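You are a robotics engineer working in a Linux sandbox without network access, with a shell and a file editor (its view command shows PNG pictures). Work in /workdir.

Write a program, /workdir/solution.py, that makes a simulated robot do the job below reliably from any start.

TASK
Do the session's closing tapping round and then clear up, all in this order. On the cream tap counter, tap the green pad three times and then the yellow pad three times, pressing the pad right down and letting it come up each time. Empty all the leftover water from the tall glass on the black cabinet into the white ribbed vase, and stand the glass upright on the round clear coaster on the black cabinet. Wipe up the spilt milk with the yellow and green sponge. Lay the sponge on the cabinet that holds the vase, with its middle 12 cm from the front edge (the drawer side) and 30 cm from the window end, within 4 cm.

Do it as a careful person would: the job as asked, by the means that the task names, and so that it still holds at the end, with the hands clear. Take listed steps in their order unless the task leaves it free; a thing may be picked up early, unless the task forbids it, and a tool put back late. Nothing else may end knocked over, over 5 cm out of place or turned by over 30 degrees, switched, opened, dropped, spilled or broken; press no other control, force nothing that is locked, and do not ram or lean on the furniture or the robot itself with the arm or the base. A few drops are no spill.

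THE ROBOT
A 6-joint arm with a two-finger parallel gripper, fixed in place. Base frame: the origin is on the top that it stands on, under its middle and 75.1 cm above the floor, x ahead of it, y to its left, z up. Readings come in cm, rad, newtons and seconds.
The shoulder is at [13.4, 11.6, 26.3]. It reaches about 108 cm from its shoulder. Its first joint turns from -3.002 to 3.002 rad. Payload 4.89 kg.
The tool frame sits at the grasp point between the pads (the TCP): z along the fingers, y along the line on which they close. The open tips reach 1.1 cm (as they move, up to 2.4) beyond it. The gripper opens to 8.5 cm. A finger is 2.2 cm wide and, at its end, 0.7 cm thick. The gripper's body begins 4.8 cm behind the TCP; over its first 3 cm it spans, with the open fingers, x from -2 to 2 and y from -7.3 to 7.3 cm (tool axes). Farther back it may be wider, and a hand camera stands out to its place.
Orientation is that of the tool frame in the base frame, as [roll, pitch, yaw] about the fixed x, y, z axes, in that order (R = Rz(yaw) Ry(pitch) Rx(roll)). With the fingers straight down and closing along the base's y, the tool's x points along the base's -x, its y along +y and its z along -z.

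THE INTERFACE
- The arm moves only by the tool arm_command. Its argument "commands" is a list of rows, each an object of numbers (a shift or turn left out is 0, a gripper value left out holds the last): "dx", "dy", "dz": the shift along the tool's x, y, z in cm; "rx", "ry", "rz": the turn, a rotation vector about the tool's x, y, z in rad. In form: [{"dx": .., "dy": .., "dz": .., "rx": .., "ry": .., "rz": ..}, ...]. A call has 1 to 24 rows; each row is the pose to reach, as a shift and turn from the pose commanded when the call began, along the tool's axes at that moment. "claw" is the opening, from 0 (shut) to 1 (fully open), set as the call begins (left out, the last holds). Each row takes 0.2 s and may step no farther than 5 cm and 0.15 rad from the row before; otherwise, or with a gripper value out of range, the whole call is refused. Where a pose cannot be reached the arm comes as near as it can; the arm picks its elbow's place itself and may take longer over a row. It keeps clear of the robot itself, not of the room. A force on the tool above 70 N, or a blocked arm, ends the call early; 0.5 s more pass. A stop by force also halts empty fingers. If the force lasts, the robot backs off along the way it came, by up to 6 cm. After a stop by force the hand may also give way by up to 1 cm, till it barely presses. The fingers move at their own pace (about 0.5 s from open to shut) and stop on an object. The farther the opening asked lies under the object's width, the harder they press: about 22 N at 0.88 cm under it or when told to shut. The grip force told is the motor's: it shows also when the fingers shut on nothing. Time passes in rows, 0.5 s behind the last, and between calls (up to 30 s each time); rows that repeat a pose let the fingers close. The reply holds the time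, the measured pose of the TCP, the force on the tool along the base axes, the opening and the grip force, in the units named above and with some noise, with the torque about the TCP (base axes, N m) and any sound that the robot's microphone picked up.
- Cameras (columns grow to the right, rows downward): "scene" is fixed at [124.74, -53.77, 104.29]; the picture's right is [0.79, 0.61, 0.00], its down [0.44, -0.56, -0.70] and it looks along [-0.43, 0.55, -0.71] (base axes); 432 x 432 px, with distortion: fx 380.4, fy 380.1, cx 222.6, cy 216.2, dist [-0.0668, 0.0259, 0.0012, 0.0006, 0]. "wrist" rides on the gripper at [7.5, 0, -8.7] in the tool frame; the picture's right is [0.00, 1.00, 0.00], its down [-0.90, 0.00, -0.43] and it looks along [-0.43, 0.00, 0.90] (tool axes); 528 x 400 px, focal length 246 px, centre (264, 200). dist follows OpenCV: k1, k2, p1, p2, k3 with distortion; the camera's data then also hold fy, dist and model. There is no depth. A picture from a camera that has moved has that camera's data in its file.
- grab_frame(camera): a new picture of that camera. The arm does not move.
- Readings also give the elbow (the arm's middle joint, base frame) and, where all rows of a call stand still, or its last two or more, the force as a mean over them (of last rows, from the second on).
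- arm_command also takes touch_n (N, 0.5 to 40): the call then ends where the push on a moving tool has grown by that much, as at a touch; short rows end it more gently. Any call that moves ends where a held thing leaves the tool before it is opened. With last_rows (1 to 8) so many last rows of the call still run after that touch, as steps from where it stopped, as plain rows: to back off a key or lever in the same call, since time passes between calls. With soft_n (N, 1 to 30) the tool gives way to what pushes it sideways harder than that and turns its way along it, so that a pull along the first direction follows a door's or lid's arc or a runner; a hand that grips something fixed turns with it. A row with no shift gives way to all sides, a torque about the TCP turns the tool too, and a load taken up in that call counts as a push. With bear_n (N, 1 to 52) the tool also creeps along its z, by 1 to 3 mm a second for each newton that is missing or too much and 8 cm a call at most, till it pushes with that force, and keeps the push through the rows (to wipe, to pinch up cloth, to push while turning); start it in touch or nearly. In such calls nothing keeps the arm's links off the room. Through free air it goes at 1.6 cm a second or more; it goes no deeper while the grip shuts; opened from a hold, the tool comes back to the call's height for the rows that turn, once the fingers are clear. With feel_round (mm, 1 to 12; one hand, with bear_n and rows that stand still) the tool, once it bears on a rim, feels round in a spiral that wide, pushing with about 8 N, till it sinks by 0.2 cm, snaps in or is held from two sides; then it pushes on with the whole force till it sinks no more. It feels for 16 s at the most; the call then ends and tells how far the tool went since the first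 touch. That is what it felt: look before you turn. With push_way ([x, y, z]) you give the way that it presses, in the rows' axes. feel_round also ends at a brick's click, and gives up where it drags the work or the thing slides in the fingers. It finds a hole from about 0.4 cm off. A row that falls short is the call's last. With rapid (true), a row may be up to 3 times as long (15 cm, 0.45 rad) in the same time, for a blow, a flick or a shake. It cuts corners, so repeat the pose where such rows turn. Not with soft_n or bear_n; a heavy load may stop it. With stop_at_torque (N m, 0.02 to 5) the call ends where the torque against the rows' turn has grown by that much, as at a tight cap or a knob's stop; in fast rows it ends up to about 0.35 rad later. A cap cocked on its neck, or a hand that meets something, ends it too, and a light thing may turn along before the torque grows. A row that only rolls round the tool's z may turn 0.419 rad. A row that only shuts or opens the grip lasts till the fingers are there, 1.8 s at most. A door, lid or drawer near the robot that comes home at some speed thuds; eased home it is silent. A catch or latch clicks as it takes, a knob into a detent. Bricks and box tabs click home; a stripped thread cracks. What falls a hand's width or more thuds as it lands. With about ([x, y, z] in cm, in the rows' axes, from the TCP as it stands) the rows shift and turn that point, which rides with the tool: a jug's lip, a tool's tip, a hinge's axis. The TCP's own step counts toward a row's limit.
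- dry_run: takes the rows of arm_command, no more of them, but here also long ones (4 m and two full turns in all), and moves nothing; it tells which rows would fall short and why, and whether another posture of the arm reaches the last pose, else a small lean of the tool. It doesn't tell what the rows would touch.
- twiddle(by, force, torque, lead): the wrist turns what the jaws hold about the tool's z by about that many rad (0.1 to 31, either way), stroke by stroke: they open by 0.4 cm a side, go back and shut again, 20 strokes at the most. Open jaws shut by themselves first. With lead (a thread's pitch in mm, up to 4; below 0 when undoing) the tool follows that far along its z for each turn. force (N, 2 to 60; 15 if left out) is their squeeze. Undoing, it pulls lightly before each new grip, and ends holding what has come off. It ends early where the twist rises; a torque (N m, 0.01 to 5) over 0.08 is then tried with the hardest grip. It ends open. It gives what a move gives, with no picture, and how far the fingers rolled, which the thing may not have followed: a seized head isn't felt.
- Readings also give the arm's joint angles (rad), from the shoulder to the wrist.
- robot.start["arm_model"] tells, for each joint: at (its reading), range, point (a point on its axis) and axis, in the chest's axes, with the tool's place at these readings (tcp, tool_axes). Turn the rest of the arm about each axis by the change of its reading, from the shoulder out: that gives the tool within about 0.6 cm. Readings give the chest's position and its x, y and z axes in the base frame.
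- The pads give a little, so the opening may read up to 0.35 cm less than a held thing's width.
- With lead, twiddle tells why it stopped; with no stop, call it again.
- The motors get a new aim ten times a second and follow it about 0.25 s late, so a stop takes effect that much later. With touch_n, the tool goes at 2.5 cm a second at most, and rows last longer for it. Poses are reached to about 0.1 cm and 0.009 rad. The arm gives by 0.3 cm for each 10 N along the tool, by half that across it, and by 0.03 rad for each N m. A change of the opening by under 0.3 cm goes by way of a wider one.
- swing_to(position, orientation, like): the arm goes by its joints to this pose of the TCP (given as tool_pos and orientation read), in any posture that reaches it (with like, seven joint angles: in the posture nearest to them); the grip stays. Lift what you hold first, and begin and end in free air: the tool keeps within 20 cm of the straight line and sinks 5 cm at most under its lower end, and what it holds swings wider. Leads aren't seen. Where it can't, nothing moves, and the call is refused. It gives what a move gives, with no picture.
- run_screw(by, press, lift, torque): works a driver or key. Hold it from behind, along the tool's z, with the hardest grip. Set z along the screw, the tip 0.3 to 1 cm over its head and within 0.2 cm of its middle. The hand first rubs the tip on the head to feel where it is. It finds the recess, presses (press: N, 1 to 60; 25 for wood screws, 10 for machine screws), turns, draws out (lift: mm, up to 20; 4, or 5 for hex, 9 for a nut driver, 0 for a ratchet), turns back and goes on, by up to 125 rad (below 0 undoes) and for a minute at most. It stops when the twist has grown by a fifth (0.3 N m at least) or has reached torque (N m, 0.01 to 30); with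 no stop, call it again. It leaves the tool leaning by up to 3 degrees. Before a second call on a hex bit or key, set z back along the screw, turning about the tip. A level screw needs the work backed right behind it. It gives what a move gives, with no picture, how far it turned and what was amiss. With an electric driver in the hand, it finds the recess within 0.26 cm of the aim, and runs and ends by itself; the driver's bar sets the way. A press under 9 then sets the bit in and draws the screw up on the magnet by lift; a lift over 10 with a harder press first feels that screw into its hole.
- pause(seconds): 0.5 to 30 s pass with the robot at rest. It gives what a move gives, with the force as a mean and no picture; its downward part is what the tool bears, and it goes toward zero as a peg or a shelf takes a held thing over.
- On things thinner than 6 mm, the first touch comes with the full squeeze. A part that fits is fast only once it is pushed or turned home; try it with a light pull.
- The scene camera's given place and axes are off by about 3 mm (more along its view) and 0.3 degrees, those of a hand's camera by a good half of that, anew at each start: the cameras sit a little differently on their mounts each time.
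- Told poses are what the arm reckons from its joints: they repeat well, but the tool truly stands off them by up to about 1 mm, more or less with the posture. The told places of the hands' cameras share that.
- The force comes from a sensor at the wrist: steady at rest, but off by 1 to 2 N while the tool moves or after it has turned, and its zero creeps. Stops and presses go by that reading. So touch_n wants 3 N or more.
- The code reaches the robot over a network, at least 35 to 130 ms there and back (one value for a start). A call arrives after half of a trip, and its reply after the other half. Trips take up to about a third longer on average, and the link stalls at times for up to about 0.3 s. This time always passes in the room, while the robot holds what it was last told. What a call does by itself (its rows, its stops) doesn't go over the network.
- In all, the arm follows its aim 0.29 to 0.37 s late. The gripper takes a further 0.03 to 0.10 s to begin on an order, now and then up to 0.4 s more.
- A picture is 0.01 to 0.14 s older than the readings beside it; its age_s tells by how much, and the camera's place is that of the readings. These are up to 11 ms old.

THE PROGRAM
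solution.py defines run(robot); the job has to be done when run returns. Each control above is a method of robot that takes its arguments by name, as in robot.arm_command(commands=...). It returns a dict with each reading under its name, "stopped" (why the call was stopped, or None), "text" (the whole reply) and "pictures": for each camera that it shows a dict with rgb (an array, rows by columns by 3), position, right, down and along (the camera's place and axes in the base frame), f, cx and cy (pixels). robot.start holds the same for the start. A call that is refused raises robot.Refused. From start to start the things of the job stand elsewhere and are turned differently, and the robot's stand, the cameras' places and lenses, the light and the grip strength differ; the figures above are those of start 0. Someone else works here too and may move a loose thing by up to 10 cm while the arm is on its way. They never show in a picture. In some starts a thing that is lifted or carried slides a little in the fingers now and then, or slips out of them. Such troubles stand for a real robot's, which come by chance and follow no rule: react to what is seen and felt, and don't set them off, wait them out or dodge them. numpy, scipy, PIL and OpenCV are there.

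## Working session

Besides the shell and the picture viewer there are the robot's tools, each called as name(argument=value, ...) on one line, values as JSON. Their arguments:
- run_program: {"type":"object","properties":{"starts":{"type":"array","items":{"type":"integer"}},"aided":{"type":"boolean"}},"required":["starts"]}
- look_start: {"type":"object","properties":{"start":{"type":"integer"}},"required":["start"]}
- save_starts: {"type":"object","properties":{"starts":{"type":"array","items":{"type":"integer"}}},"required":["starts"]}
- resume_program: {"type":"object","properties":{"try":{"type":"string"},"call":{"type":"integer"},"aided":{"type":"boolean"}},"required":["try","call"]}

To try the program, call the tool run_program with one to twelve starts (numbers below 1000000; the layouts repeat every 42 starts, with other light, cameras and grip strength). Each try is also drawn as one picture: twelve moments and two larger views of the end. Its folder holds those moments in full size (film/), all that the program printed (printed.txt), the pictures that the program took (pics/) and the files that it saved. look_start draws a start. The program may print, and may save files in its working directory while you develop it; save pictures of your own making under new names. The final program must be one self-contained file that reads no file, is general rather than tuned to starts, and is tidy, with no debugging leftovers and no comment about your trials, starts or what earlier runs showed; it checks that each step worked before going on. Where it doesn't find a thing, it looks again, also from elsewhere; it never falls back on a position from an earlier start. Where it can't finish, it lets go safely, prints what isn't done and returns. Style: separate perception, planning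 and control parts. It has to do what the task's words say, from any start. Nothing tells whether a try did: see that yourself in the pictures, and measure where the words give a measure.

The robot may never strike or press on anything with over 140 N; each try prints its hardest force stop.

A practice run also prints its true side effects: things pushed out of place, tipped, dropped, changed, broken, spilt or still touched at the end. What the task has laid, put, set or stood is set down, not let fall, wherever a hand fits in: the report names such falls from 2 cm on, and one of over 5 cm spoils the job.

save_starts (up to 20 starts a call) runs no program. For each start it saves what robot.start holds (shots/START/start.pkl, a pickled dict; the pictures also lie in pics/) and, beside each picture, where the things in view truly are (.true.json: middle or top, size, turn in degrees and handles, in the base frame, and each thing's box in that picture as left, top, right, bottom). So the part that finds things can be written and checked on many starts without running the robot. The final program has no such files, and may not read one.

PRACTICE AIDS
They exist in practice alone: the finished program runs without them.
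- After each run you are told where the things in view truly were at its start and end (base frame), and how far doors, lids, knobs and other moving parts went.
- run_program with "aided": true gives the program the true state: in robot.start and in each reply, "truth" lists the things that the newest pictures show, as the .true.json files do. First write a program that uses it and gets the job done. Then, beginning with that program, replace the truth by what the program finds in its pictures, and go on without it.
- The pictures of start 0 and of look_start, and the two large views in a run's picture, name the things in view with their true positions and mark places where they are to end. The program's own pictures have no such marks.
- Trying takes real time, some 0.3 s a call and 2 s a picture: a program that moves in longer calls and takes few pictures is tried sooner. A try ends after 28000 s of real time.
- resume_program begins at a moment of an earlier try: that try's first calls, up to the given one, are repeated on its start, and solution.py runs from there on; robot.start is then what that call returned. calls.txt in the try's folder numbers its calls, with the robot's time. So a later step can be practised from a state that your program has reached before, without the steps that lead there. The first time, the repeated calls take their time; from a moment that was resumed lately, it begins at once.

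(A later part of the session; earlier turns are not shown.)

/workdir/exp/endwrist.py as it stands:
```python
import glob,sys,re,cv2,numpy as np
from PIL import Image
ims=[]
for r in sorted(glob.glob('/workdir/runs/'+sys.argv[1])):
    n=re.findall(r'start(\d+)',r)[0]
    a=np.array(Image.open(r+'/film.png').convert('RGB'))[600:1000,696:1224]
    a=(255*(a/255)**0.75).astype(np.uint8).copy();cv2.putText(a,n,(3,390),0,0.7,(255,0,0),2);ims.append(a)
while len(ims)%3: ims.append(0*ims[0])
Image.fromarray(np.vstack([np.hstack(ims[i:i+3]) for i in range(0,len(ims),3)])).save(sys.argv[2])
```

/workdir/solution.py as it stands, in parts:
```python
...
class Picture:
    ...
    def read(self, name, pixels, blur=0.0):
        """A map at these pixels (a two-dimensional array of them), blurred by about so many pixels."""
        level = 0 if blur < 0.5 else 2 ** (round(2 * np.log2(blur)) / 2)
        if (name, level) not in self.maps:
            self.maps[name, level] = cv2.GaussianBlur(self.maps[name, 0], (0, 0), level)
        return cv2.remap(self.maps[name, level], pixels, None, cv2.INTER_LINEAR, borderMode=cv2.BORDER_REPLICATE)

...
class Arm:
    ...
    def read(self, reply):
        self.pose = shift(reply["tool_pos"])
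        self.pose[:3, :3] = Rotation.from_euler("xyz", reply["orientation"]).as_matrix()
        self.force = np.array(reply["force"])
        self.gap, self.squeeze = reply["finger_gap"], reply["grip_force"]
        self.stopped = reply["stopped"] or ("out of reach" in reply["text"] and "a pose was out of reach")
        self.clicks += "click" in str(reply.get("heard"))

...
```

run_program(starts=[500663,442461,528770,752124,174864,364945,706269,787179,959838,685418,89602,871333])

```text
start 500663: the program ran to its end; ended at 250 s after 137 calls; force stops 0; side effects: none; picture: runs/058_start500663/film.png
truly, at the start (base frame, cm): green tapping pad middle [43.2, -4.0, 4.2], slid to -0.0 (shut 0.0, open 0.6); yellow tapping pad middle [50.2, -4.0, 4.3], slid to -0.0 (shut 0.0, open 0.6); tall glass middle [71.7, -1.6, 7.9], turned -87.0 degrees; ribbed vase middle [100.2, 17.3, 13.6], turned -97.0 degrees; glass coaster middle [44.1, 25.6, 0.5], turned -164.0 degrees; sponge middle [104.2, -2.0, 1.6]; right cabinet top top [82.9, 13.0, 0.0], turned 0.0 degrees
truly, at the end (base frame, cm): green tapping pad middle [43.2, -4.0, 4.2], slid to -0.0 (shut 0.0, open 0.6); yellow tapping pad middle [50.2, -4.0, 4.3], slid to -0.0 (shut 0.0, open 0.6); tall glass middle [44.1, 25.4, 8.4], turned -52.0 degrees; ribbed vase middle [100.2, 17.3, 13.6], turned -97.0 degrees; sponge middle [98.7, -0.3, 1.6]; right cabinet top top [82.9, 13.0, 0.0], turned 0.0 degrees; red tapping pad middle [57.2, -4.0, 4.3], slid to -0.0 (shut 0.0, open 0.6); zero button middle [55.5, 2.8, 4.2], slid to -0.0 (shut 0.0, open 0.6)
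truly, parts that move: green tapping pad slides from 0 (shut) to 6 (open) mm: -0 at the start, -0 to 6 on the way, -0 at the end; yellow tapping pad slides from 0 (shut) to 6 (open) mm: -0 at the start, -0 to 6 on the way, -0 at the end; red tapping pad slides from 0 (shut) to 6 (open) mm: -0 at the start, -0 to -0 on the way, -0 at the end; zero button slides from 0 (shut) to 6 (open) mm: -0 at the start, -0 to -0 on the way, -0 at the end; counter pointer turns from 0 (shut) to 243 (open) degrees: 0 at the start, 0 to 72.9 on the way, 72.9 at the end; right cabinet upper drawer slides from 0 (shut) to 400 (open) mm: 0 at the start, 0 to 0 on the way, 0 at the end
The job is done.

start 442461: the program ran to its end; ended at 247 s after 140 calls; force stops 0; side effects: none; picture: runs/058_start442461/film.png
truly, at the start (base frame, cm): green tapping pad middle [48.5, -4.0, 4.3], slid to -0.0 (shut 0.0, open 0.6); yellow tapping pad middle [55.5, -4.0, 4.3], slid to -0.0 (shut 0.0, open 0.6); tall glass middle [62.1, 15.9, 7.9], turned 138.0 degrees; ribbed vase middle [103.6, 18.2, 13.6], turned -90.0 degrees; glass coaster middle [75.2, 26.6, 0.5], turned -19.0 degrees; sponge middle [103.4, -0.6, 1.6]; right cabinet top top [87.9, 13.0, 0.0], turned 0.0 degrees
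truly, at the end (base frame, cm): green tapping pad middle [48.5, -4.0, 4.3], slid to -0.0 (shut 0.0, open 0.6); yellow tapping pad middle [55.5, -4.0, 4.3], slid to -0.0 (shut 0.0, open 0.6); tall glass middle [75.5, 26.5, 8.4], turned 102.0 degrees; ribbed vase middle [103.6, 18.2, 13.6], turned -90.0 degrees; glass coaster middle [75.2, 26.6, 0.5], turned -19.0 degrees; sponge middle [103.0, -0.6, 1.6]; right cabinet top top [87.9, 13.0, 0.0], turned 0.0 degrees; red tapping pad middle [62.5, -4.0, 4.3], slid to -0.0 (shut 0.0, open 0.6); zero button middle [60.8, 2.8, 4.2], slid to -0.0 (shut 0.0, open 0.6)
truly, parts that move: green tapping pad slides from 0 (shut) to 6 (open) mm: -0 at the start, -0 to 6 on the way, -0 at the end; yellow tapping pad slides from 0 (shut) to 6 (open) mm: -0 at the start, -0 to 6 on the way, -0 at the end; zero button slides from 0 (shut) to 6 (open) mm: -0 at the start, -0 to -0 on the way, -0 at the end; red tapping pad slides from 0 (shut) to 6 (open) mm: -0 at the start, -0 to -0 on the way, -0 at the end; counter pointer turns from 0 (shut) to 243 (open) degrees: 0 at the start, 0 to 72.9 on the way, 72.9 at the end; right cabinet upper drawer slides from 0 (shut) to 400 (open) mm: 0 at the start, 0 to 0 on the way, 0 at the end
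The job is done.

start 528770: the program ran to its end; ended at 287 s after 161 calls; force stops 0; side effects: none; picture: runs/058_start528770/film.png
truly, at the start (base frame, cm): green tapping pad middle [41.6, -4.0, 4.0], slid to -0.0 (shut 0.0, open 0.6); yellow tapping pad middle [48.6, -4.0, 4.1], slid to -0.0 (shut 0.0, open 0.6); tall glass middle [67.6, 24.4, 7.9], turned 5.0 degrees; ribbed vase middle [103.3, 19.8, 13.6], turned 83.0 degrees; glass coaster middle [54.3, 30.0, 0.5], turned 69.0 degrees; sponge middle [99.5, 1.3, 1.6]; right cabinet top top [82.9, 13.0, 0.0], turned 0.0 degrees
truly, at the end (base frame, cm): green tapping pad middle [41.6, -4.0, 4.0], slid to -0.0 (shut 0.0, open 0.6); tall glass middle [53.9, 30.0, 8.4], turned 6.0 degrees; ribbed vase middle [103.3, 19.8, 13.6], turned 83.0 degrees; sponge middle [98.2, -0.2, 1.6]; right cabinet top top [82.9, 13.0, 0.0], turned 0.0 degrees
truly, parts that move: green tapping pad slides from 0 (shut) to 6 (open) mm: -0 at the start, -0 to 6 on the way, -0 at the end; yellow tapping pad slides from 0 (shut) to 6 (open) mm: -0 at the start, -0 to 6 on the way, -0 at the end; zero button slides from 0 (shut) to 6 (open) mm: -0 at the start, -0 to -0 on the way, -0 at the end; red tapping pad slides from 0 (shut) to 6 (open) mm: -0 at the start, -0 to -0 on the way, -0 at the end; counter pointer turns from 0 (shut) to 243 (open) degrees: 0 at the start, 0 to 72.9 on the way, 72.9 at the end; right cabinet upper drawer slides from 0 (shut) to 400 (open) mm: 0 at the start, 0 to 0 on the way, 0 at the end
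The job is done.

start 752124: the program ran to its end; ended at 251 s after 136 calls; force stops 0; side effects: none; picture: runs/058_start752124/film.png
truly, at the start (base frame, cm): green tapping pad middle [42.3, -4.0, 4.1], slid to -0.0 (shut 0.0, open 0.6); yellow tapping pad middle [49.3, -4.0, 4.2], slid to -0.0 (shut 0.0, open 0.6); tall glass middle [71.9, 25.0, 7.9], turned 38.0 degrees; ribbed vase middle [106.2, 18.1, 13.6], turned 85.0 degrees; glass coaster middle [49.6, 19.0, 0.5], turned -112.0 degrees; sponge middle [103.0, -4.0, 1.6]; right cabinet top top [82.9, 13.0, 0.0], turned 0.0 degrees
truly, at the end (base frame, cm): green tapping pad middle [42.3, -4.0, 4.1], slid to -0.0 (shut 0.0, open 0.6); yellow tapping pad middle [49.3, -4.0, 4.2], slid to -0.0 (shut 0.0, open 0.6); tall glass middle [49.5, 18.8, 8.4], turned 68.0 degrees; ribbed vase middle [106.2, 18.1, 13.6], turned 85.0 degrees; sponge middle [98.8, -0.4, 1.6]; right cabinet top top [82.9, 13.0, 0.0], turned 0.0 degrees; red tapping pad middle [56.3, -4.0, 4.2], slid to -0.0 (shut 0.0, open 0.6)
truly, parts that move: green tapping pad slides from 0 (shut) to 6 (open) mm: -0 at the start, -0 to 6 on the way, -0 at the end; yellow tapping pad slides from 0 (shut) to 6 (open) mm: -0 at the start, -0 to 6 on the way, -0 at the end; zero button slides from 0 (shut) to 6 (open) mm: -0 at the start, -0 to -0 on the way, -0 at the end; red tapping pad slides from 0 (shut) to 6 (open) mm: -0 at the start, -0 to -0 on the way, -0 at the end; counter pointer turns from 0 (shut) to 243 (open) degrees: 0 at the start, 0 to 72.9 on the way, 72.9 at the end; right cabinet upper drawer slides from 0 (shut) to 400 (open) mm: 0 at the start, 0 to 0 on the way, 0 at the end
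The job is done.

start 174864: the program ran to its end; ended at 289 s after 161 calls; force stops 0; side effects: none; picture: runs/058_start174864/film.png
truly, at the start (base frame, cm): green tapping pad middle [45.5, -4.0, 4.3], slid to -0.0 (shut 0.0, open 0.6); yellow tapping pad middle [52.5, -4.0, 4.3], slid to -0.0 (shut 0.0, open 0.6); tall glass middle [69.6, 19.5, 7.9], turned -74.0 degrees; ribbed vase middle [104.0, 17.9, 13.6], turned 0.0 degrees; glass coaster middle [69.0, 33.4, 0.5], turned 172.0 degrees; sponge middle [102.5, 0.2, 1.6]; right cabinet top top [82.9, 13.0, 0.0], turned 0.0 degrees
truly, at the end (base frame, cm): green tapping pad middle [45.5, -4.0, 4.3], slid to -0.0 (shut 0.0, open 0.6); yellow tapping pad middle [52.5, -4.0, 4.3], slid to -0.0 (shut 0.0, open 0.6); tall glass middle [68.7, 33.3, 8.4], turned -89.0 degrees; ribbed vase middle [104.0, 17.9, 13.6], turned 0.0 degrees; glass coaster middle [69.0, 33.4, 0.5], turned 172.0 degrees; sponge middle [98.8, -0.3, 1.6]; right cabinet top top [82.9, 13.0, 0.0], turned 0.0 degrees; red tapping pad middle [59.5, -4.0, 4.3], slid to -0.0 (shut 0.0, open 0.6); zero button middle [57.8, 2.8, 4.2], slid to -0.0 (shut 0.0, open 0.6)
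truly, parts that move: green tapping pad slides from 0 (shut) to 6 (open) mm: -0 at the start, -0 to 6 on the way, -0 at the end; yellow tapping pad slides from 0 (shut) to 6 (open) mm: -0 at the start, -0 to 6 on the way, -0 at the end; red tapping pad slides from 0 (shut) to 6 (open) mm: -0 at the start, -0 to -0 on the way, -0 at the end; zero button slides from 0 (shut) to 6 (open) mm: -0 at the start, -0 to -0 on the way, -0 at the end; counter pointer turns from 0 (shut) to 243 (open) degrees: 0 at the start, 0 to 72.9 on the way, 72.9 at the end; right cabinet upper drawer slides from 0 (shut) to 400 (open) mm: 0 at the start, 0 to 0 on the way, 0 at the end
The job is done.

start 364945: the program ran to its end; ended at 273 s after 140 calls; force stops 0; side effects: none; picture: runs/058_start364945/film.png
truly, at the start (base frame, cm): green tapping pad middle [45.6, -4.0, 4.3], slid to -0.0 (shut 0.0, open 0.6); yellow tapping pad middle [52.6, -4.0, 4.3], slid to -0.0 (shut 0.0, open 0.6); tall glass middle [61.6, 29.2, 7.9], turned -65.0 degrees; ribbed vase middle [104.1, 17.9, 13.6], turned 0.0 degrees; glass coaster middle [45.4, 25.0, 0.5], turned 68.0 degrees; sponge middle [103.8, 0.7, 1.6]; right cabinet top top [82.9, 13.0, 0.0], turned 0.0 degrees
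truly, at the end (base frame, cm): green tapping pad middle [45.6, -4.0, 4.3], slid to -0.0 (shut 0.0, open 0.6); yellow tapping pad middle [52.6, -4.0, 4.3], slid to -0.0 (shut 0.0, open 0.6); tall glass middle [45.4, 25.0, 8.4], turned -60.0 degrees; ribbed vase middle [104.1, 17.9, 13.6], turned 0.0 degrees; sponge middle [98.9, -0.3, 1.6]; right cabinet top top [82.9, 13.0, 0.0], turned 0.0 degrees; red tapping pad middle [59.6, -4.0, 4.3], slid to -0.0 (shut 0.0, open 0.6); zero button middle [57.9, 2.8, 4.2], slid to -0.0 (shut 0.0, open 0.6)
truly, parts that move: green tapping pad slides from 0 (shut) to 6 (open) mm: -0 at the start, -0 to 6 on the way, -0 at the end; yellow tapping pad slides from 0 (shut) to 6 (open) mm: -0 at the start, -0 to 6 on the way, -0 at the end; red tapping pad slides from 0 (shut) to 6 (open) mm: -0 at the start, -0 to -0 on the way, -0 at the end; zero button slides from 0 (shut) to 6 (open) mm: -0 at the start, -0 to -0 on the way, -0 at the end; counter pointer turns from 0 (shut) to 243 (open) degrees: 0 at the start, 0 to 72.9 on the way, 72.9 at the end; right cabinet upper drawer slides from 0 (shut) to 400 (open) mm: 0 at the start, 0 to 0 on the way, 0 at the end
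The job is done.

start 706269: the program ran to its end; ended at 251 s after 137 calls; force stops 0; side effects: none; picture: runs/058_start706269/film.png
truly, at the start (base frame, cm): green tapping pad middle [36.9, -4.0, 4.1], slid to -0.0 (shut 0.0, open 0.6); yellow tapping pad middle [43.9, -4.0, 4.2], slid to -0.0 (shut 0.0, open 0.6); tall glass middle [64.6, 15.2, 7.9], turned 14.0 degrees; ribbed vase middle [94.7, 19.7, 13.6], turned 173.0 degrees; glass coaster middle [58.1, 28.1, 0.5], turned -151.0 degrees; sponge middle [92.4, -3.8, 1.6]; right cabinet top top [77.9, 13.0, 0.0], turned 0.0 degrees
truly, at the end (base frame, cm): green tapping pad middle [36.9, -4.0, 4.1], slid to -0.0 (shut 0.0, open 0.6); yellow tapping pad middle [43.9, -4.0, 4.2], slid to -0.0 (shut 0.0, open 0.6); tall glass middle [58.3, 28.2, 8.4], turned 8.0 degrees; ribbed vase middle [94.7, 19.7, 13.6], turned 173.0 degrees; glass coaster middle [58.1, 28.1, 0.5], turned -150.0 degrees; sponge middle [93.0, 0.0, 1.6]; right cabinet top top [77.9, 13.0, 0.0], turned 0.0 degrees; red tapping pad middle [50.9, -4.0, 4.2], slid to -0.0 (shut 0.0, open 0.6)
truly, parts that move: green tapping pad slides from 0 (shut) to 6 (open) mm: -0 at the start, -0 to 6 on the way, -0 at the end; yellow tapping pad slides from 0 (shut) to 6 (open) mm: -0 at the start, -0 to 6 on the way, -0 at the end; zero button slides from 0 (shut) to 6 (open) mm: -0 at the start, -0 to -0 on the way, -0 at the end; red tapping pad slides from 0 (shut) to 6 (open) mm: -0 at the start, -0 to -0 on the way, -0 at the end; counter pointer turns from 0 (shut) to 243 (open) degrees: 0 at the start, 0 to 72.9 on the way, 72.9 at the end; right cabinet upper drawer slides from 0 (shut) to 400 (open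) mm: 0 at the start, 0 to 0 on the way, 0 at the end
The job is done.

start 787179: the program ran to its end; ended at 290 s after 160 calls; force stops 0; side effects: none; picture: runs/058_start787179/film.png
truly, at the start (base frame, cm): green tapping pad middle [41.9, -4.0, 4.1], slid to -0.0 (shut 0.0, open 0.6); yellow tapping pad middle [48.9, -4.0, 4.2], slid to -0.0 (shut 0.0, open 0.6); tall glass middle [82.9, 27.9, 7.9], turned 33.0 degrees; ribbed vase middle [100.4, 17.9, 13.6], turned 0.0 degrees; glass coaster middle [58.6, 22.9, 0.5], turned -118.0 degrees; sponge middle [98.7, -0.8, 1.6]; right cabinet top top [82.9, 13.0, 0.0], turned 0.0 degrees
truly, at the end (base frame, cm): tall glass middle [58.5, 22.9, 8.4], turned 104.0 degrees; ribbed vase middle [100.4, 17.9, 13.6], turned 0.0 degrees; sponge middle [98.3, -0.6, 1.6]; right cabinet top top [82.9, 13.0, 0.0], turned 0.0 degrees
truly, parts that move: green tapping pad slides from 0 (shut) to 6 (open) mm: -0 at the start, -0 to 6 on the way, -0 at the end; yellow tapping pad slides from 0 (shut) to 6 (open) mm: -0 at the start, -0 to 6 on the way, -0 at the end; zero button slides from 0 (shut) to 6 (open) mm: -0 at the start, -0 to -0 on the way, -0 at the end; red tapping pad slides from 0 (shut) to 6 (open) mm: -0 at the start, -0 to -0 on the way, -0 at the end; counter pointer turns from 0 (shut) to 243 (open) degrees: 0 at the start, 0 to 72.9 on the way, 72.9 at the end; right cabinet upper drawer slides from 0 (shut) to 400 (open) mm: 0 at the start, 0 to 0 on the way, 0 at the end
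The job is done.

start 959838: the program ran to its end; ended at 272 s after 148 calls; force stops 0; side effects: none; picture: runs/058_start959838/film.png
truly, at the start (base frame, cm): green tapping pad middle [40.0, -9.0, 4.3], slid to -0.0 (shut 0.0, open 0.6); yellow tapping pad middle [47.0, -9.0, 4.3], slid to -0.0 (shut 0.0, open 0.6); tall glass middle [71.7, 16.1, 7.9], turned 55.0 degrees; ribbed vase middle [97.1, 13.4, 13.6], turned 172.0 degrees; glass coaster middle [52.5, 15.5, 0.5], turned 68.0 degrees; sponge middle [101.2, -8.7, 1.6]; right cabinet top top [77.9, 8.0, 0.0], turned 0.0 degrees
truly, at the end (base frame, cm): green tapping pad middle [40.0, -9.0, 4.3], slid to -0.0 (shut 0.0, open 0.6); yellow tapping pad middle [47.0, -9.0, 4.3], slid to -0.0 (shut 0.0, open 0.6); tall glass middle [51.9, 16.0, 8.4], turned 79.0 degrees; ribbed vase middle [97.1, 13.4, 13.6], turned 172.0 degrees; glass coaster middle [52.5, 15.5, 0.5], turned 68.0 degrees; sponge middle [94.1, -5.3, 1.6]; right cabinet top top [77.9, 8.0, 0.0], turned 0.0 degrees; red tapping pad middle [54.0, -9.0, 4.3], slid to -0.0 (shut 0.0, open 0.6); zero button middle [52.3, -2.2, 4.2], slid to -0.0 (shut 0.0, open 0.6)
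truly, parts that move: green tapping pad slides from 0 (shut) to 6 (open) mm: -0 at the start, -0 to 6 on the way, -0 at the end; yellow tapping pad slides from 0 (shut) to 6 (open) mm: -0 at the start, -0 to 6 on the way, -0 at the end; zero button slides from 0 (shut) to 6 (open) mm: -0 at the start, -0 to -0 on the way, -0 at the end; counter pointer turns from 0 (shut) to 243 (open) degrees: 0 at the start, 0 to 72.9 on the way, 72.9 at the end; red tapping pad slides from 0 (shut) to 6 (open) mm: -0 at the start, -0 to -0 on the way, -0 at the end; right cabinet upper drawer slides from 0 (shut) to 400 (open) mm: 0 at the start, 0 to 0 on the way, 0 at the end
The job is done.

start 685418: the program ran to its end; ended at 272 s after 154 calls; force stops 0; side effects: none; picture: runs/058_start685418/film.png
truly, at the start (base frame, cm): green tapping pad middle [43.1, -4.0, 4.2], slid to -0.0 (shut 0.0, open 0.6); yellow tapping pad middle [50.1, -4.0, 4.2], slid to -0.0 (shut 0.0, open 0.6); tall glass middle [55.7, 31.8, 7.9], turned 129.0 degrees; ribbed vase middle [104.0, 17.2, 13.6], turned -3.0 degrees; glass coaster middle [71.2, 16.3, 0.5], turned -177.0 degrees; sponge middle [105.2, -4.0, 1.6]; right cabinet top top [82.9, 13.0, 0.0], turned 0.0 degrees
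truly, at the end (base frame, cm): green tapping pad middle [43.1, -4.0, 4.2], slid to -0.0 (shut 0.0, open 0.6); yellow tapping pad middle [50.1, -4.0, 4.2], slid to -0.0 (shut 0.0, open 0.6); tall glass middle [71.3, 16.4, 8.4], turned 97.0 degrees; ribbed vase middle [104.0, 17.2, 13.6], turned -3.0 degrees; glass coaster middle [71.2, 16.3, 0.5], turned -177.0 degrees; sponge middle [99.1, -0.5, 1.6]; right cabinet top top [82.9, 13.0, 0.0], turned 0.0 degrees; red tapping pad middle [57.1, -4.0, 4.3], slid to -0.0 (shut 0.0, open 0.6); zero button middle [55.4, 2.8, 4.2], slid to -0.0 (shut 0.0, open 0.6)
truly, parts that move: green tapping pad slides from 0 (shut) to 6 (open) mm: -0 at the start, -0 to 6 on the way, -0 at the end; yellow tapping pad slides from 0 (shut) to 6 (open) mm: -0 at the start, -0 to 6 on the way, -0 at the end; zero button slides from 0 (shut) to 6 (open) mm: -0 at the start, -0 to -0 on the way, -0 at the end; red tapping pad slides from 0 (shut) to 6 (open) mm: -0 at the start, -0 to -0 on the way, -0 at the end; counter pointer turns from 0 (shut) to 243 (open) degrees: 0 at the start, 0 to 72.9 on the way, 72.9 at the end; right cabinet upper drawer slides from 0 (shut) to 400 (open) mm: 0 at the start, 0 to 0 on the way, 0 at the end
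The job is done.

start 89602: the program ran to its end; ended at 228 s after 134 calls; force stops 0; side effects: none; picture: runs/058_start89602/film.png
truly, at the start (base frame, cm): green tapping pad middle [44.0, -4.0, 4.3], slid to -0.0 (shut 0.0, open 0.6); yellow tapping pad middle [51.0, -4.0, 4.3], slid to -0.0 (shut 0.0, open 0.6); tall glass middle [83.1, 22.3, 7.9], turned -178.0 degrees; ribbed vase middle [102.5, 17.9, 13.6], turned 0.0 degrees; glass coaster middle [62.9, 23.0, 0.5], turned -31.0 degrees; sponge middle [108.2, -0.2, 1.6]; right cabinet top top [82.9, 13.0, 0.0], turned 0.0 degrees
truly, at the end (base frame, cm): green tapping pad middle [44.0, -4.0, 4.3], slid to -0.0 (shut 0.0, open 0.6); yellow tapping pad middle [51.0, -4.0, 4.3], slid to -0.0 (shut 0.0, open 0.6); tall glass middle [62.8, 23.3, 8.4], turned -124.0 degrees; ribbed vase middle [102.5, 17.9, 13.6], turned 0.0 degrees; glass coaster middle [62.9, 23.0, 0.5], turned -31.0 degrees; sponge middle [98.6, -0.4, 1.6]; right cabinet top top [82.9, 13.0, 0.0], turned 0.0 degrees; red tapping pad middle [58.0, -4.0, 4.3], slid to -0.0 (shut 0.0, open 0.6); zero button middle [56.3, 2.8, 4.2], slid to -0.0 (shut 0.0, open 0.6)
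truly, parts that move: green tapping pad slides from 0 (shut) to 6 (open) mm: -0 at the start, -0 to 6 on the way, -0 at the end; yellow tapping pad slides from 0 (shut) to 6 (open) mm: -0 at the start, -0 to 6 on the way, -0 at the end; zero button slides from 0 (shut) to 6 (open) mm: -0 at the start, -0 to -0 on the way, -0 at the end; red tapping pad slides from 0 (shut) to 6 (open) mm: -0 at the start, -0 to -0 on the way, -0 at the end; counter pointer turns from 0 (shut) to 243 (open) degrees: 0 at the start, 0 to 72.9 on the way, 72.9 at the end; right cabinet upper drawer slides from 0 (shut) to 400 (open) mm: 0 at the start, 0 to 0 on the way, 0 at the end
The job is done.

start 871333: the program ran to its end; ended at 281 s after 158 calls; force stops 0; side effects: none; picture: runs/058_start871333/film.png
truly, at the start (base frame, cm): green tapping pad middle [47.5, -9.0, 4.3], slid to -0.0 (shut 0.0, open 0.6); yellow tapping pad middle [54.5, -9.0, 4.3], slid to -0.0 (shut 0.0, open 0.6); tall glass middle [82.6, 4.9, 7.9], turned -176.0 degrees; ribbed vase middle [106.0, 12.9, 13.6], turned 0.0 degrees; glass coaster middle [70.5, 29.5, 0.5], turned -100.0 degrees; sponge middle [109.4, -8.5, 1.6]; right cabinet top top [77.9, 8.0, 0.0], turned 0.0 degrees
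truly, at the end (base frame, cm): green tapping pad middle [47.5, -9.0, 4.3], slid to -0.0 (shut 0.0, open 0.6); yellow tapping pad middle [54.5, -9.0, 4.3], slid to -0.0 (shut 0.0, open 0.6); tall glass middle [70.2, 29.9, 8.4], turned -165.0 degrees; ribbed vase middle [106.0, 12.9, 13.6], turned 0.0 degrees; glass coaster middle [70.5, 29.5, 0.5], turned -100.0 degrees; sponge middle [93.5, -5.5, 1.6]; right cabinet top top [77.9, 8.0, 0.0], turned 0.0 degrees; red tapping pad middle [61.5, -9.0, 4.3], slid to -0.0 (shut 0.0, open 0.6); zero button middle [59.8, -2.2, 4.2], slid to -0.0 (shut 0.0, open 0.6); tap counter middle [54.5, -5.0, 1.8], turned 0.0 degrees
truly, parts that move: green tapping pad slides from 0 (shut) to 6 (open) mm: -0 at the start, -0 to 6 on the way, -0 at the end; yellow tapping pad slides from 0 (shut) to 6 (open) mm: -0 at the start, -0 to 6 on the way, -0 at the end; counter pointer turns from 0 (shut) to 243 (open) degrees: 0 at the start, 0 to 72.9 on the way, 72.9 at the end; red tapping pad slides from 0 (shut) to 6 (open) mm: -0 at the start, -0 to -0 on the way, -0 at the end; zero button slides from 0 (shut) to 6 (open) mm: -0 at the start, -0 to -0 on the way, -0 at the end; right cabinet upper drawer slides from 0 (shut) to 400 (open) mm: 0 at the start, 0 to 0 on the way, 0 at the end
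The job is done.
```

```bash
cd /workdir && cmp solution.py final.py && cmp solution.py runs/058_start89602/solution.py && echo same && ./py exp/endshow.py '058*' && ./py exp/endwrist.py '058*' tmp/b.png
```

```text
same
```

View /workdir/tmp/a.png

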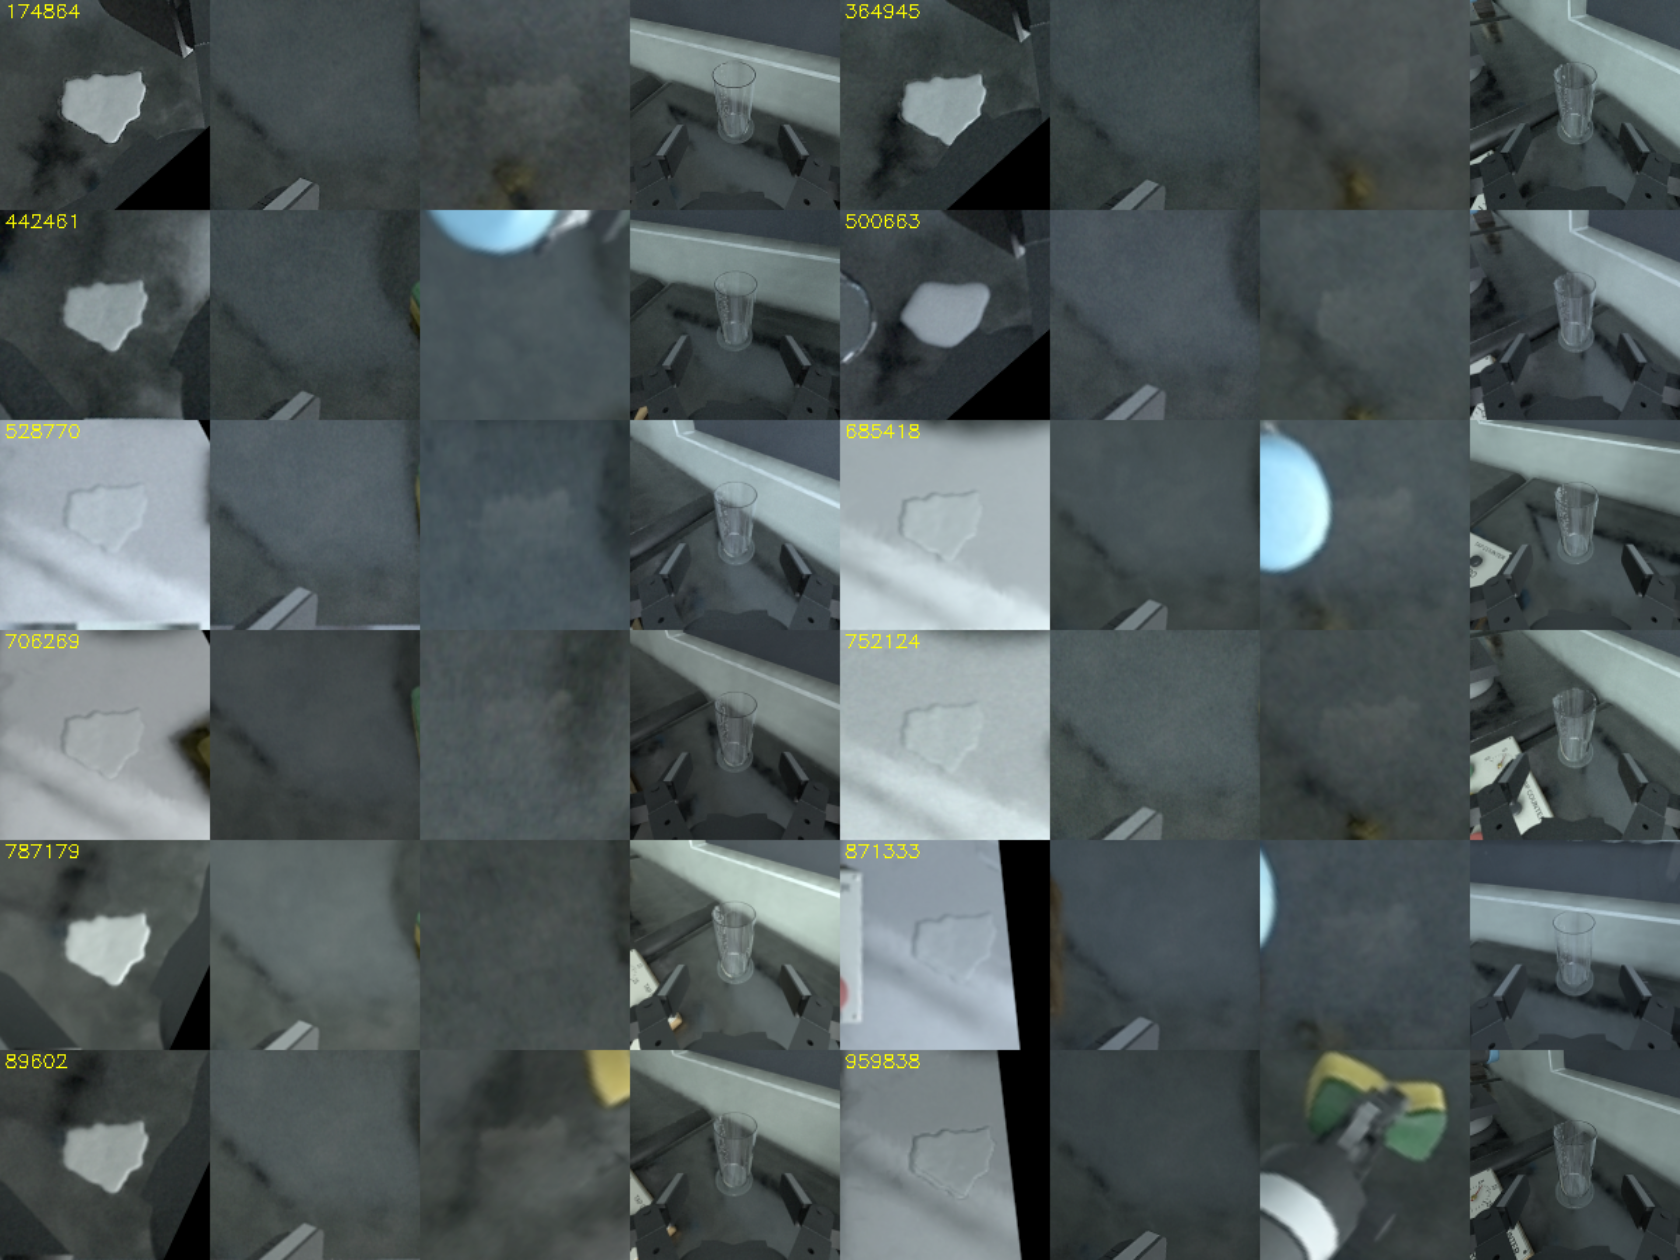

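View /workdir/tmp/b.png

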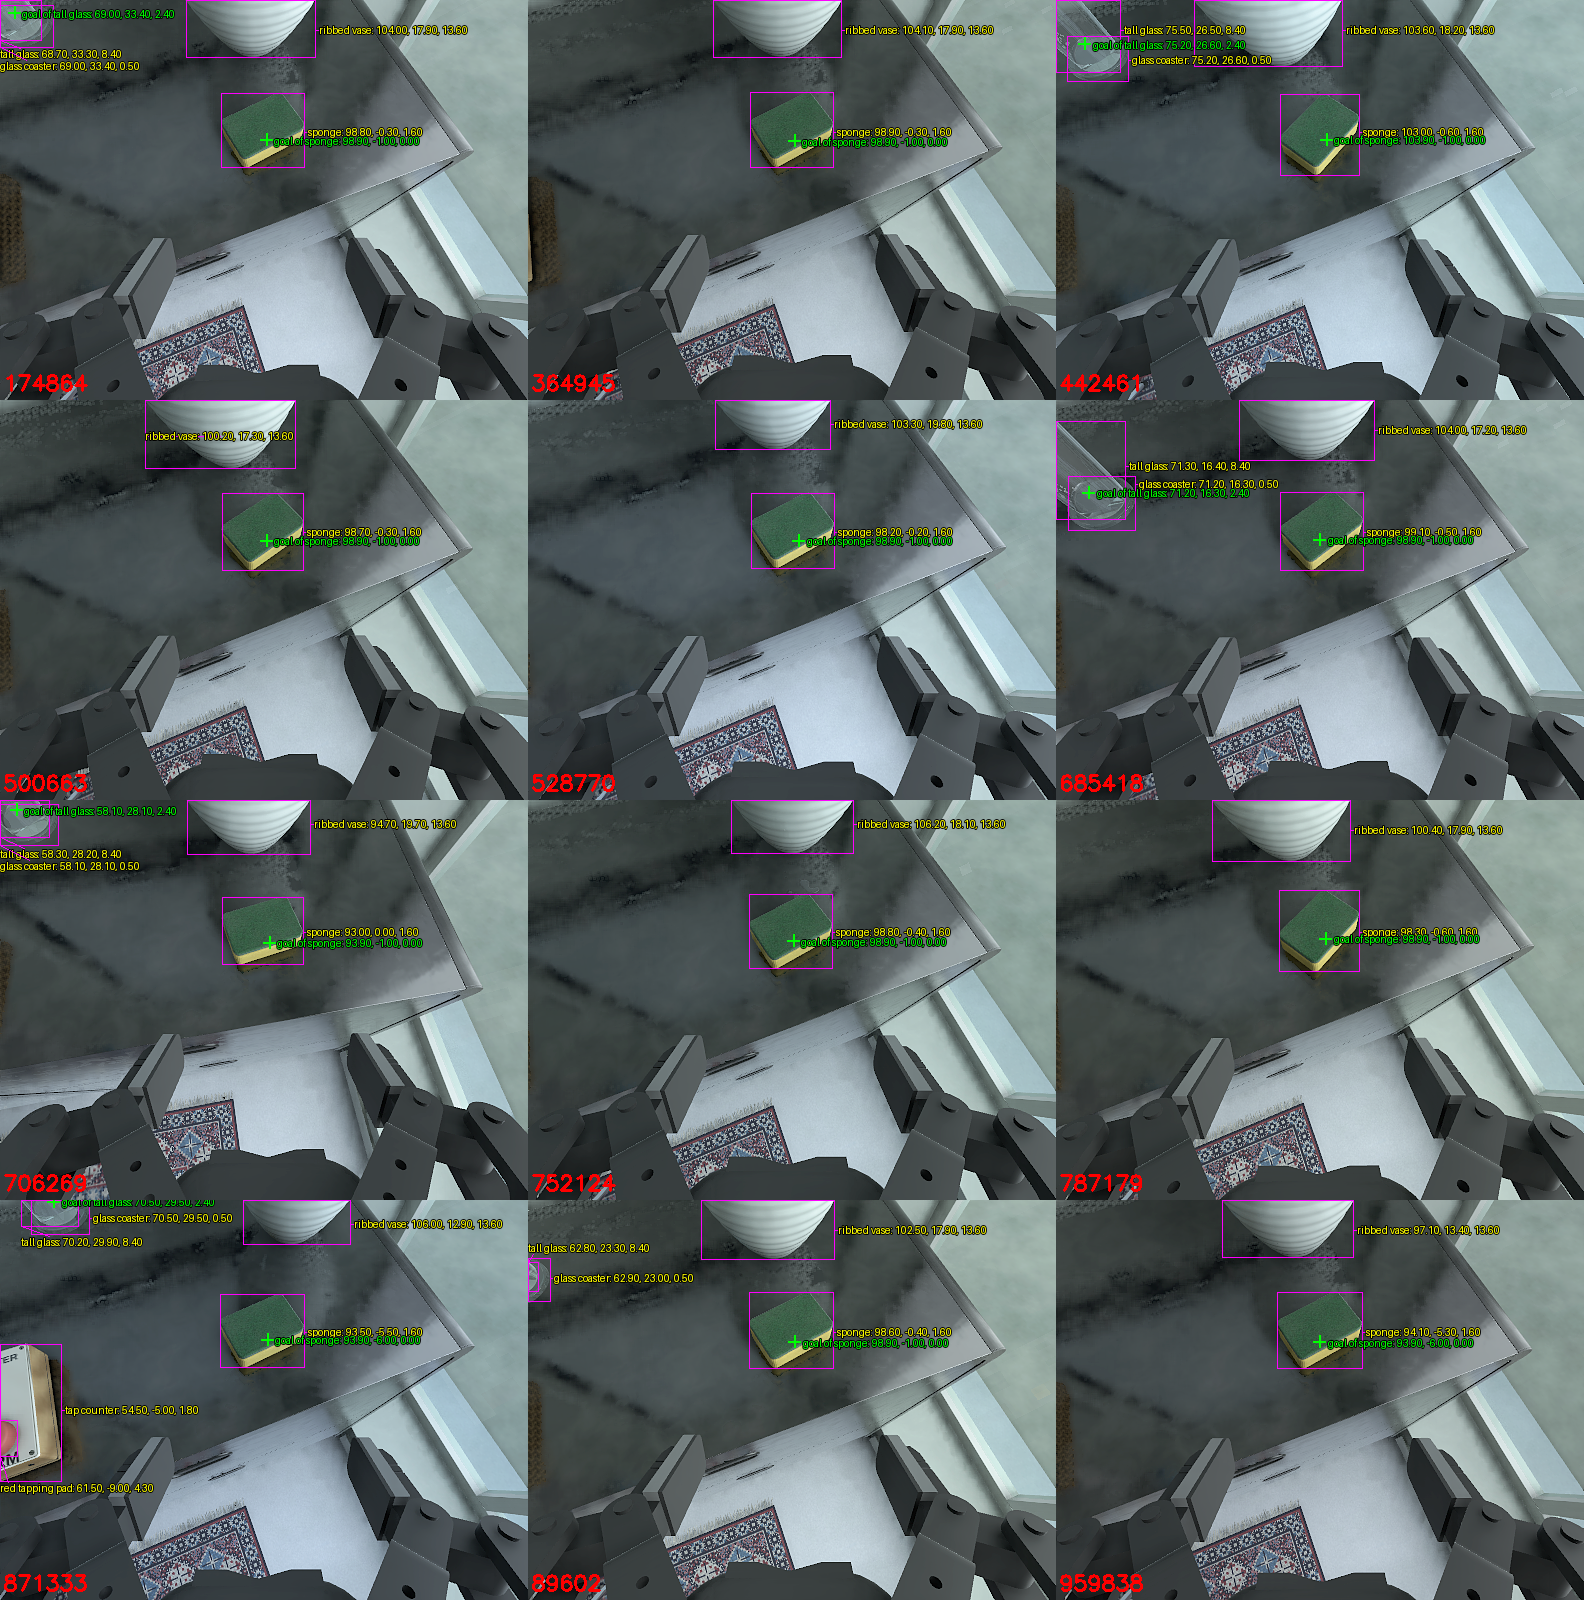

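```bash
cd /workdir && grep -nE '^(import|from) ' solution.py; echo '--- leftovers:'; grep -niE 'open\(|pickle|truth|imread|imwrite|\.save\(|np\.load|debug|todo|trial|start [0-9]' solution.py; echo '--- prints:'; grep -n 'print(' solution.py; ./py -c "import ast;ast.parse(open('solution.py').read());print('parses')"; grep -nE '^# [-=]|^def run' solution.py
```

```text
9:import copy
10:import itertools
11:from dataclasses import dataclass, field
13:import cv2
14:import numpy as np
15:from scipy import ndimage
16:from scipy.sparse.csgraph import dijkstra
17:from scipy.spatial import KDTree
18:from scipy.spatial.transform import Rotation
--- leftovers:
--- prints:
1200:                print(f"Stopped: {reason}. Not done: {'; '.join(words for words, _ in steps[index:])}.")
1202:        print("The job is done.")
1440:            print(f"The hand could not be cleared: {reason}.")
parses
20:# ======================================================================================
22:# ======================================================================================
73:# ======================================================================================
75:# ======================================================================================
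188:# ======================================================================================
190:# ======================================================================================
616:# ======================================================================================
618:# ======================================================================================
1067:# ======================================================================================
1069:# ======================================================================================
1155:# ======================================================================================
1157:# ======================================================================================
1628:def run(robot):
```

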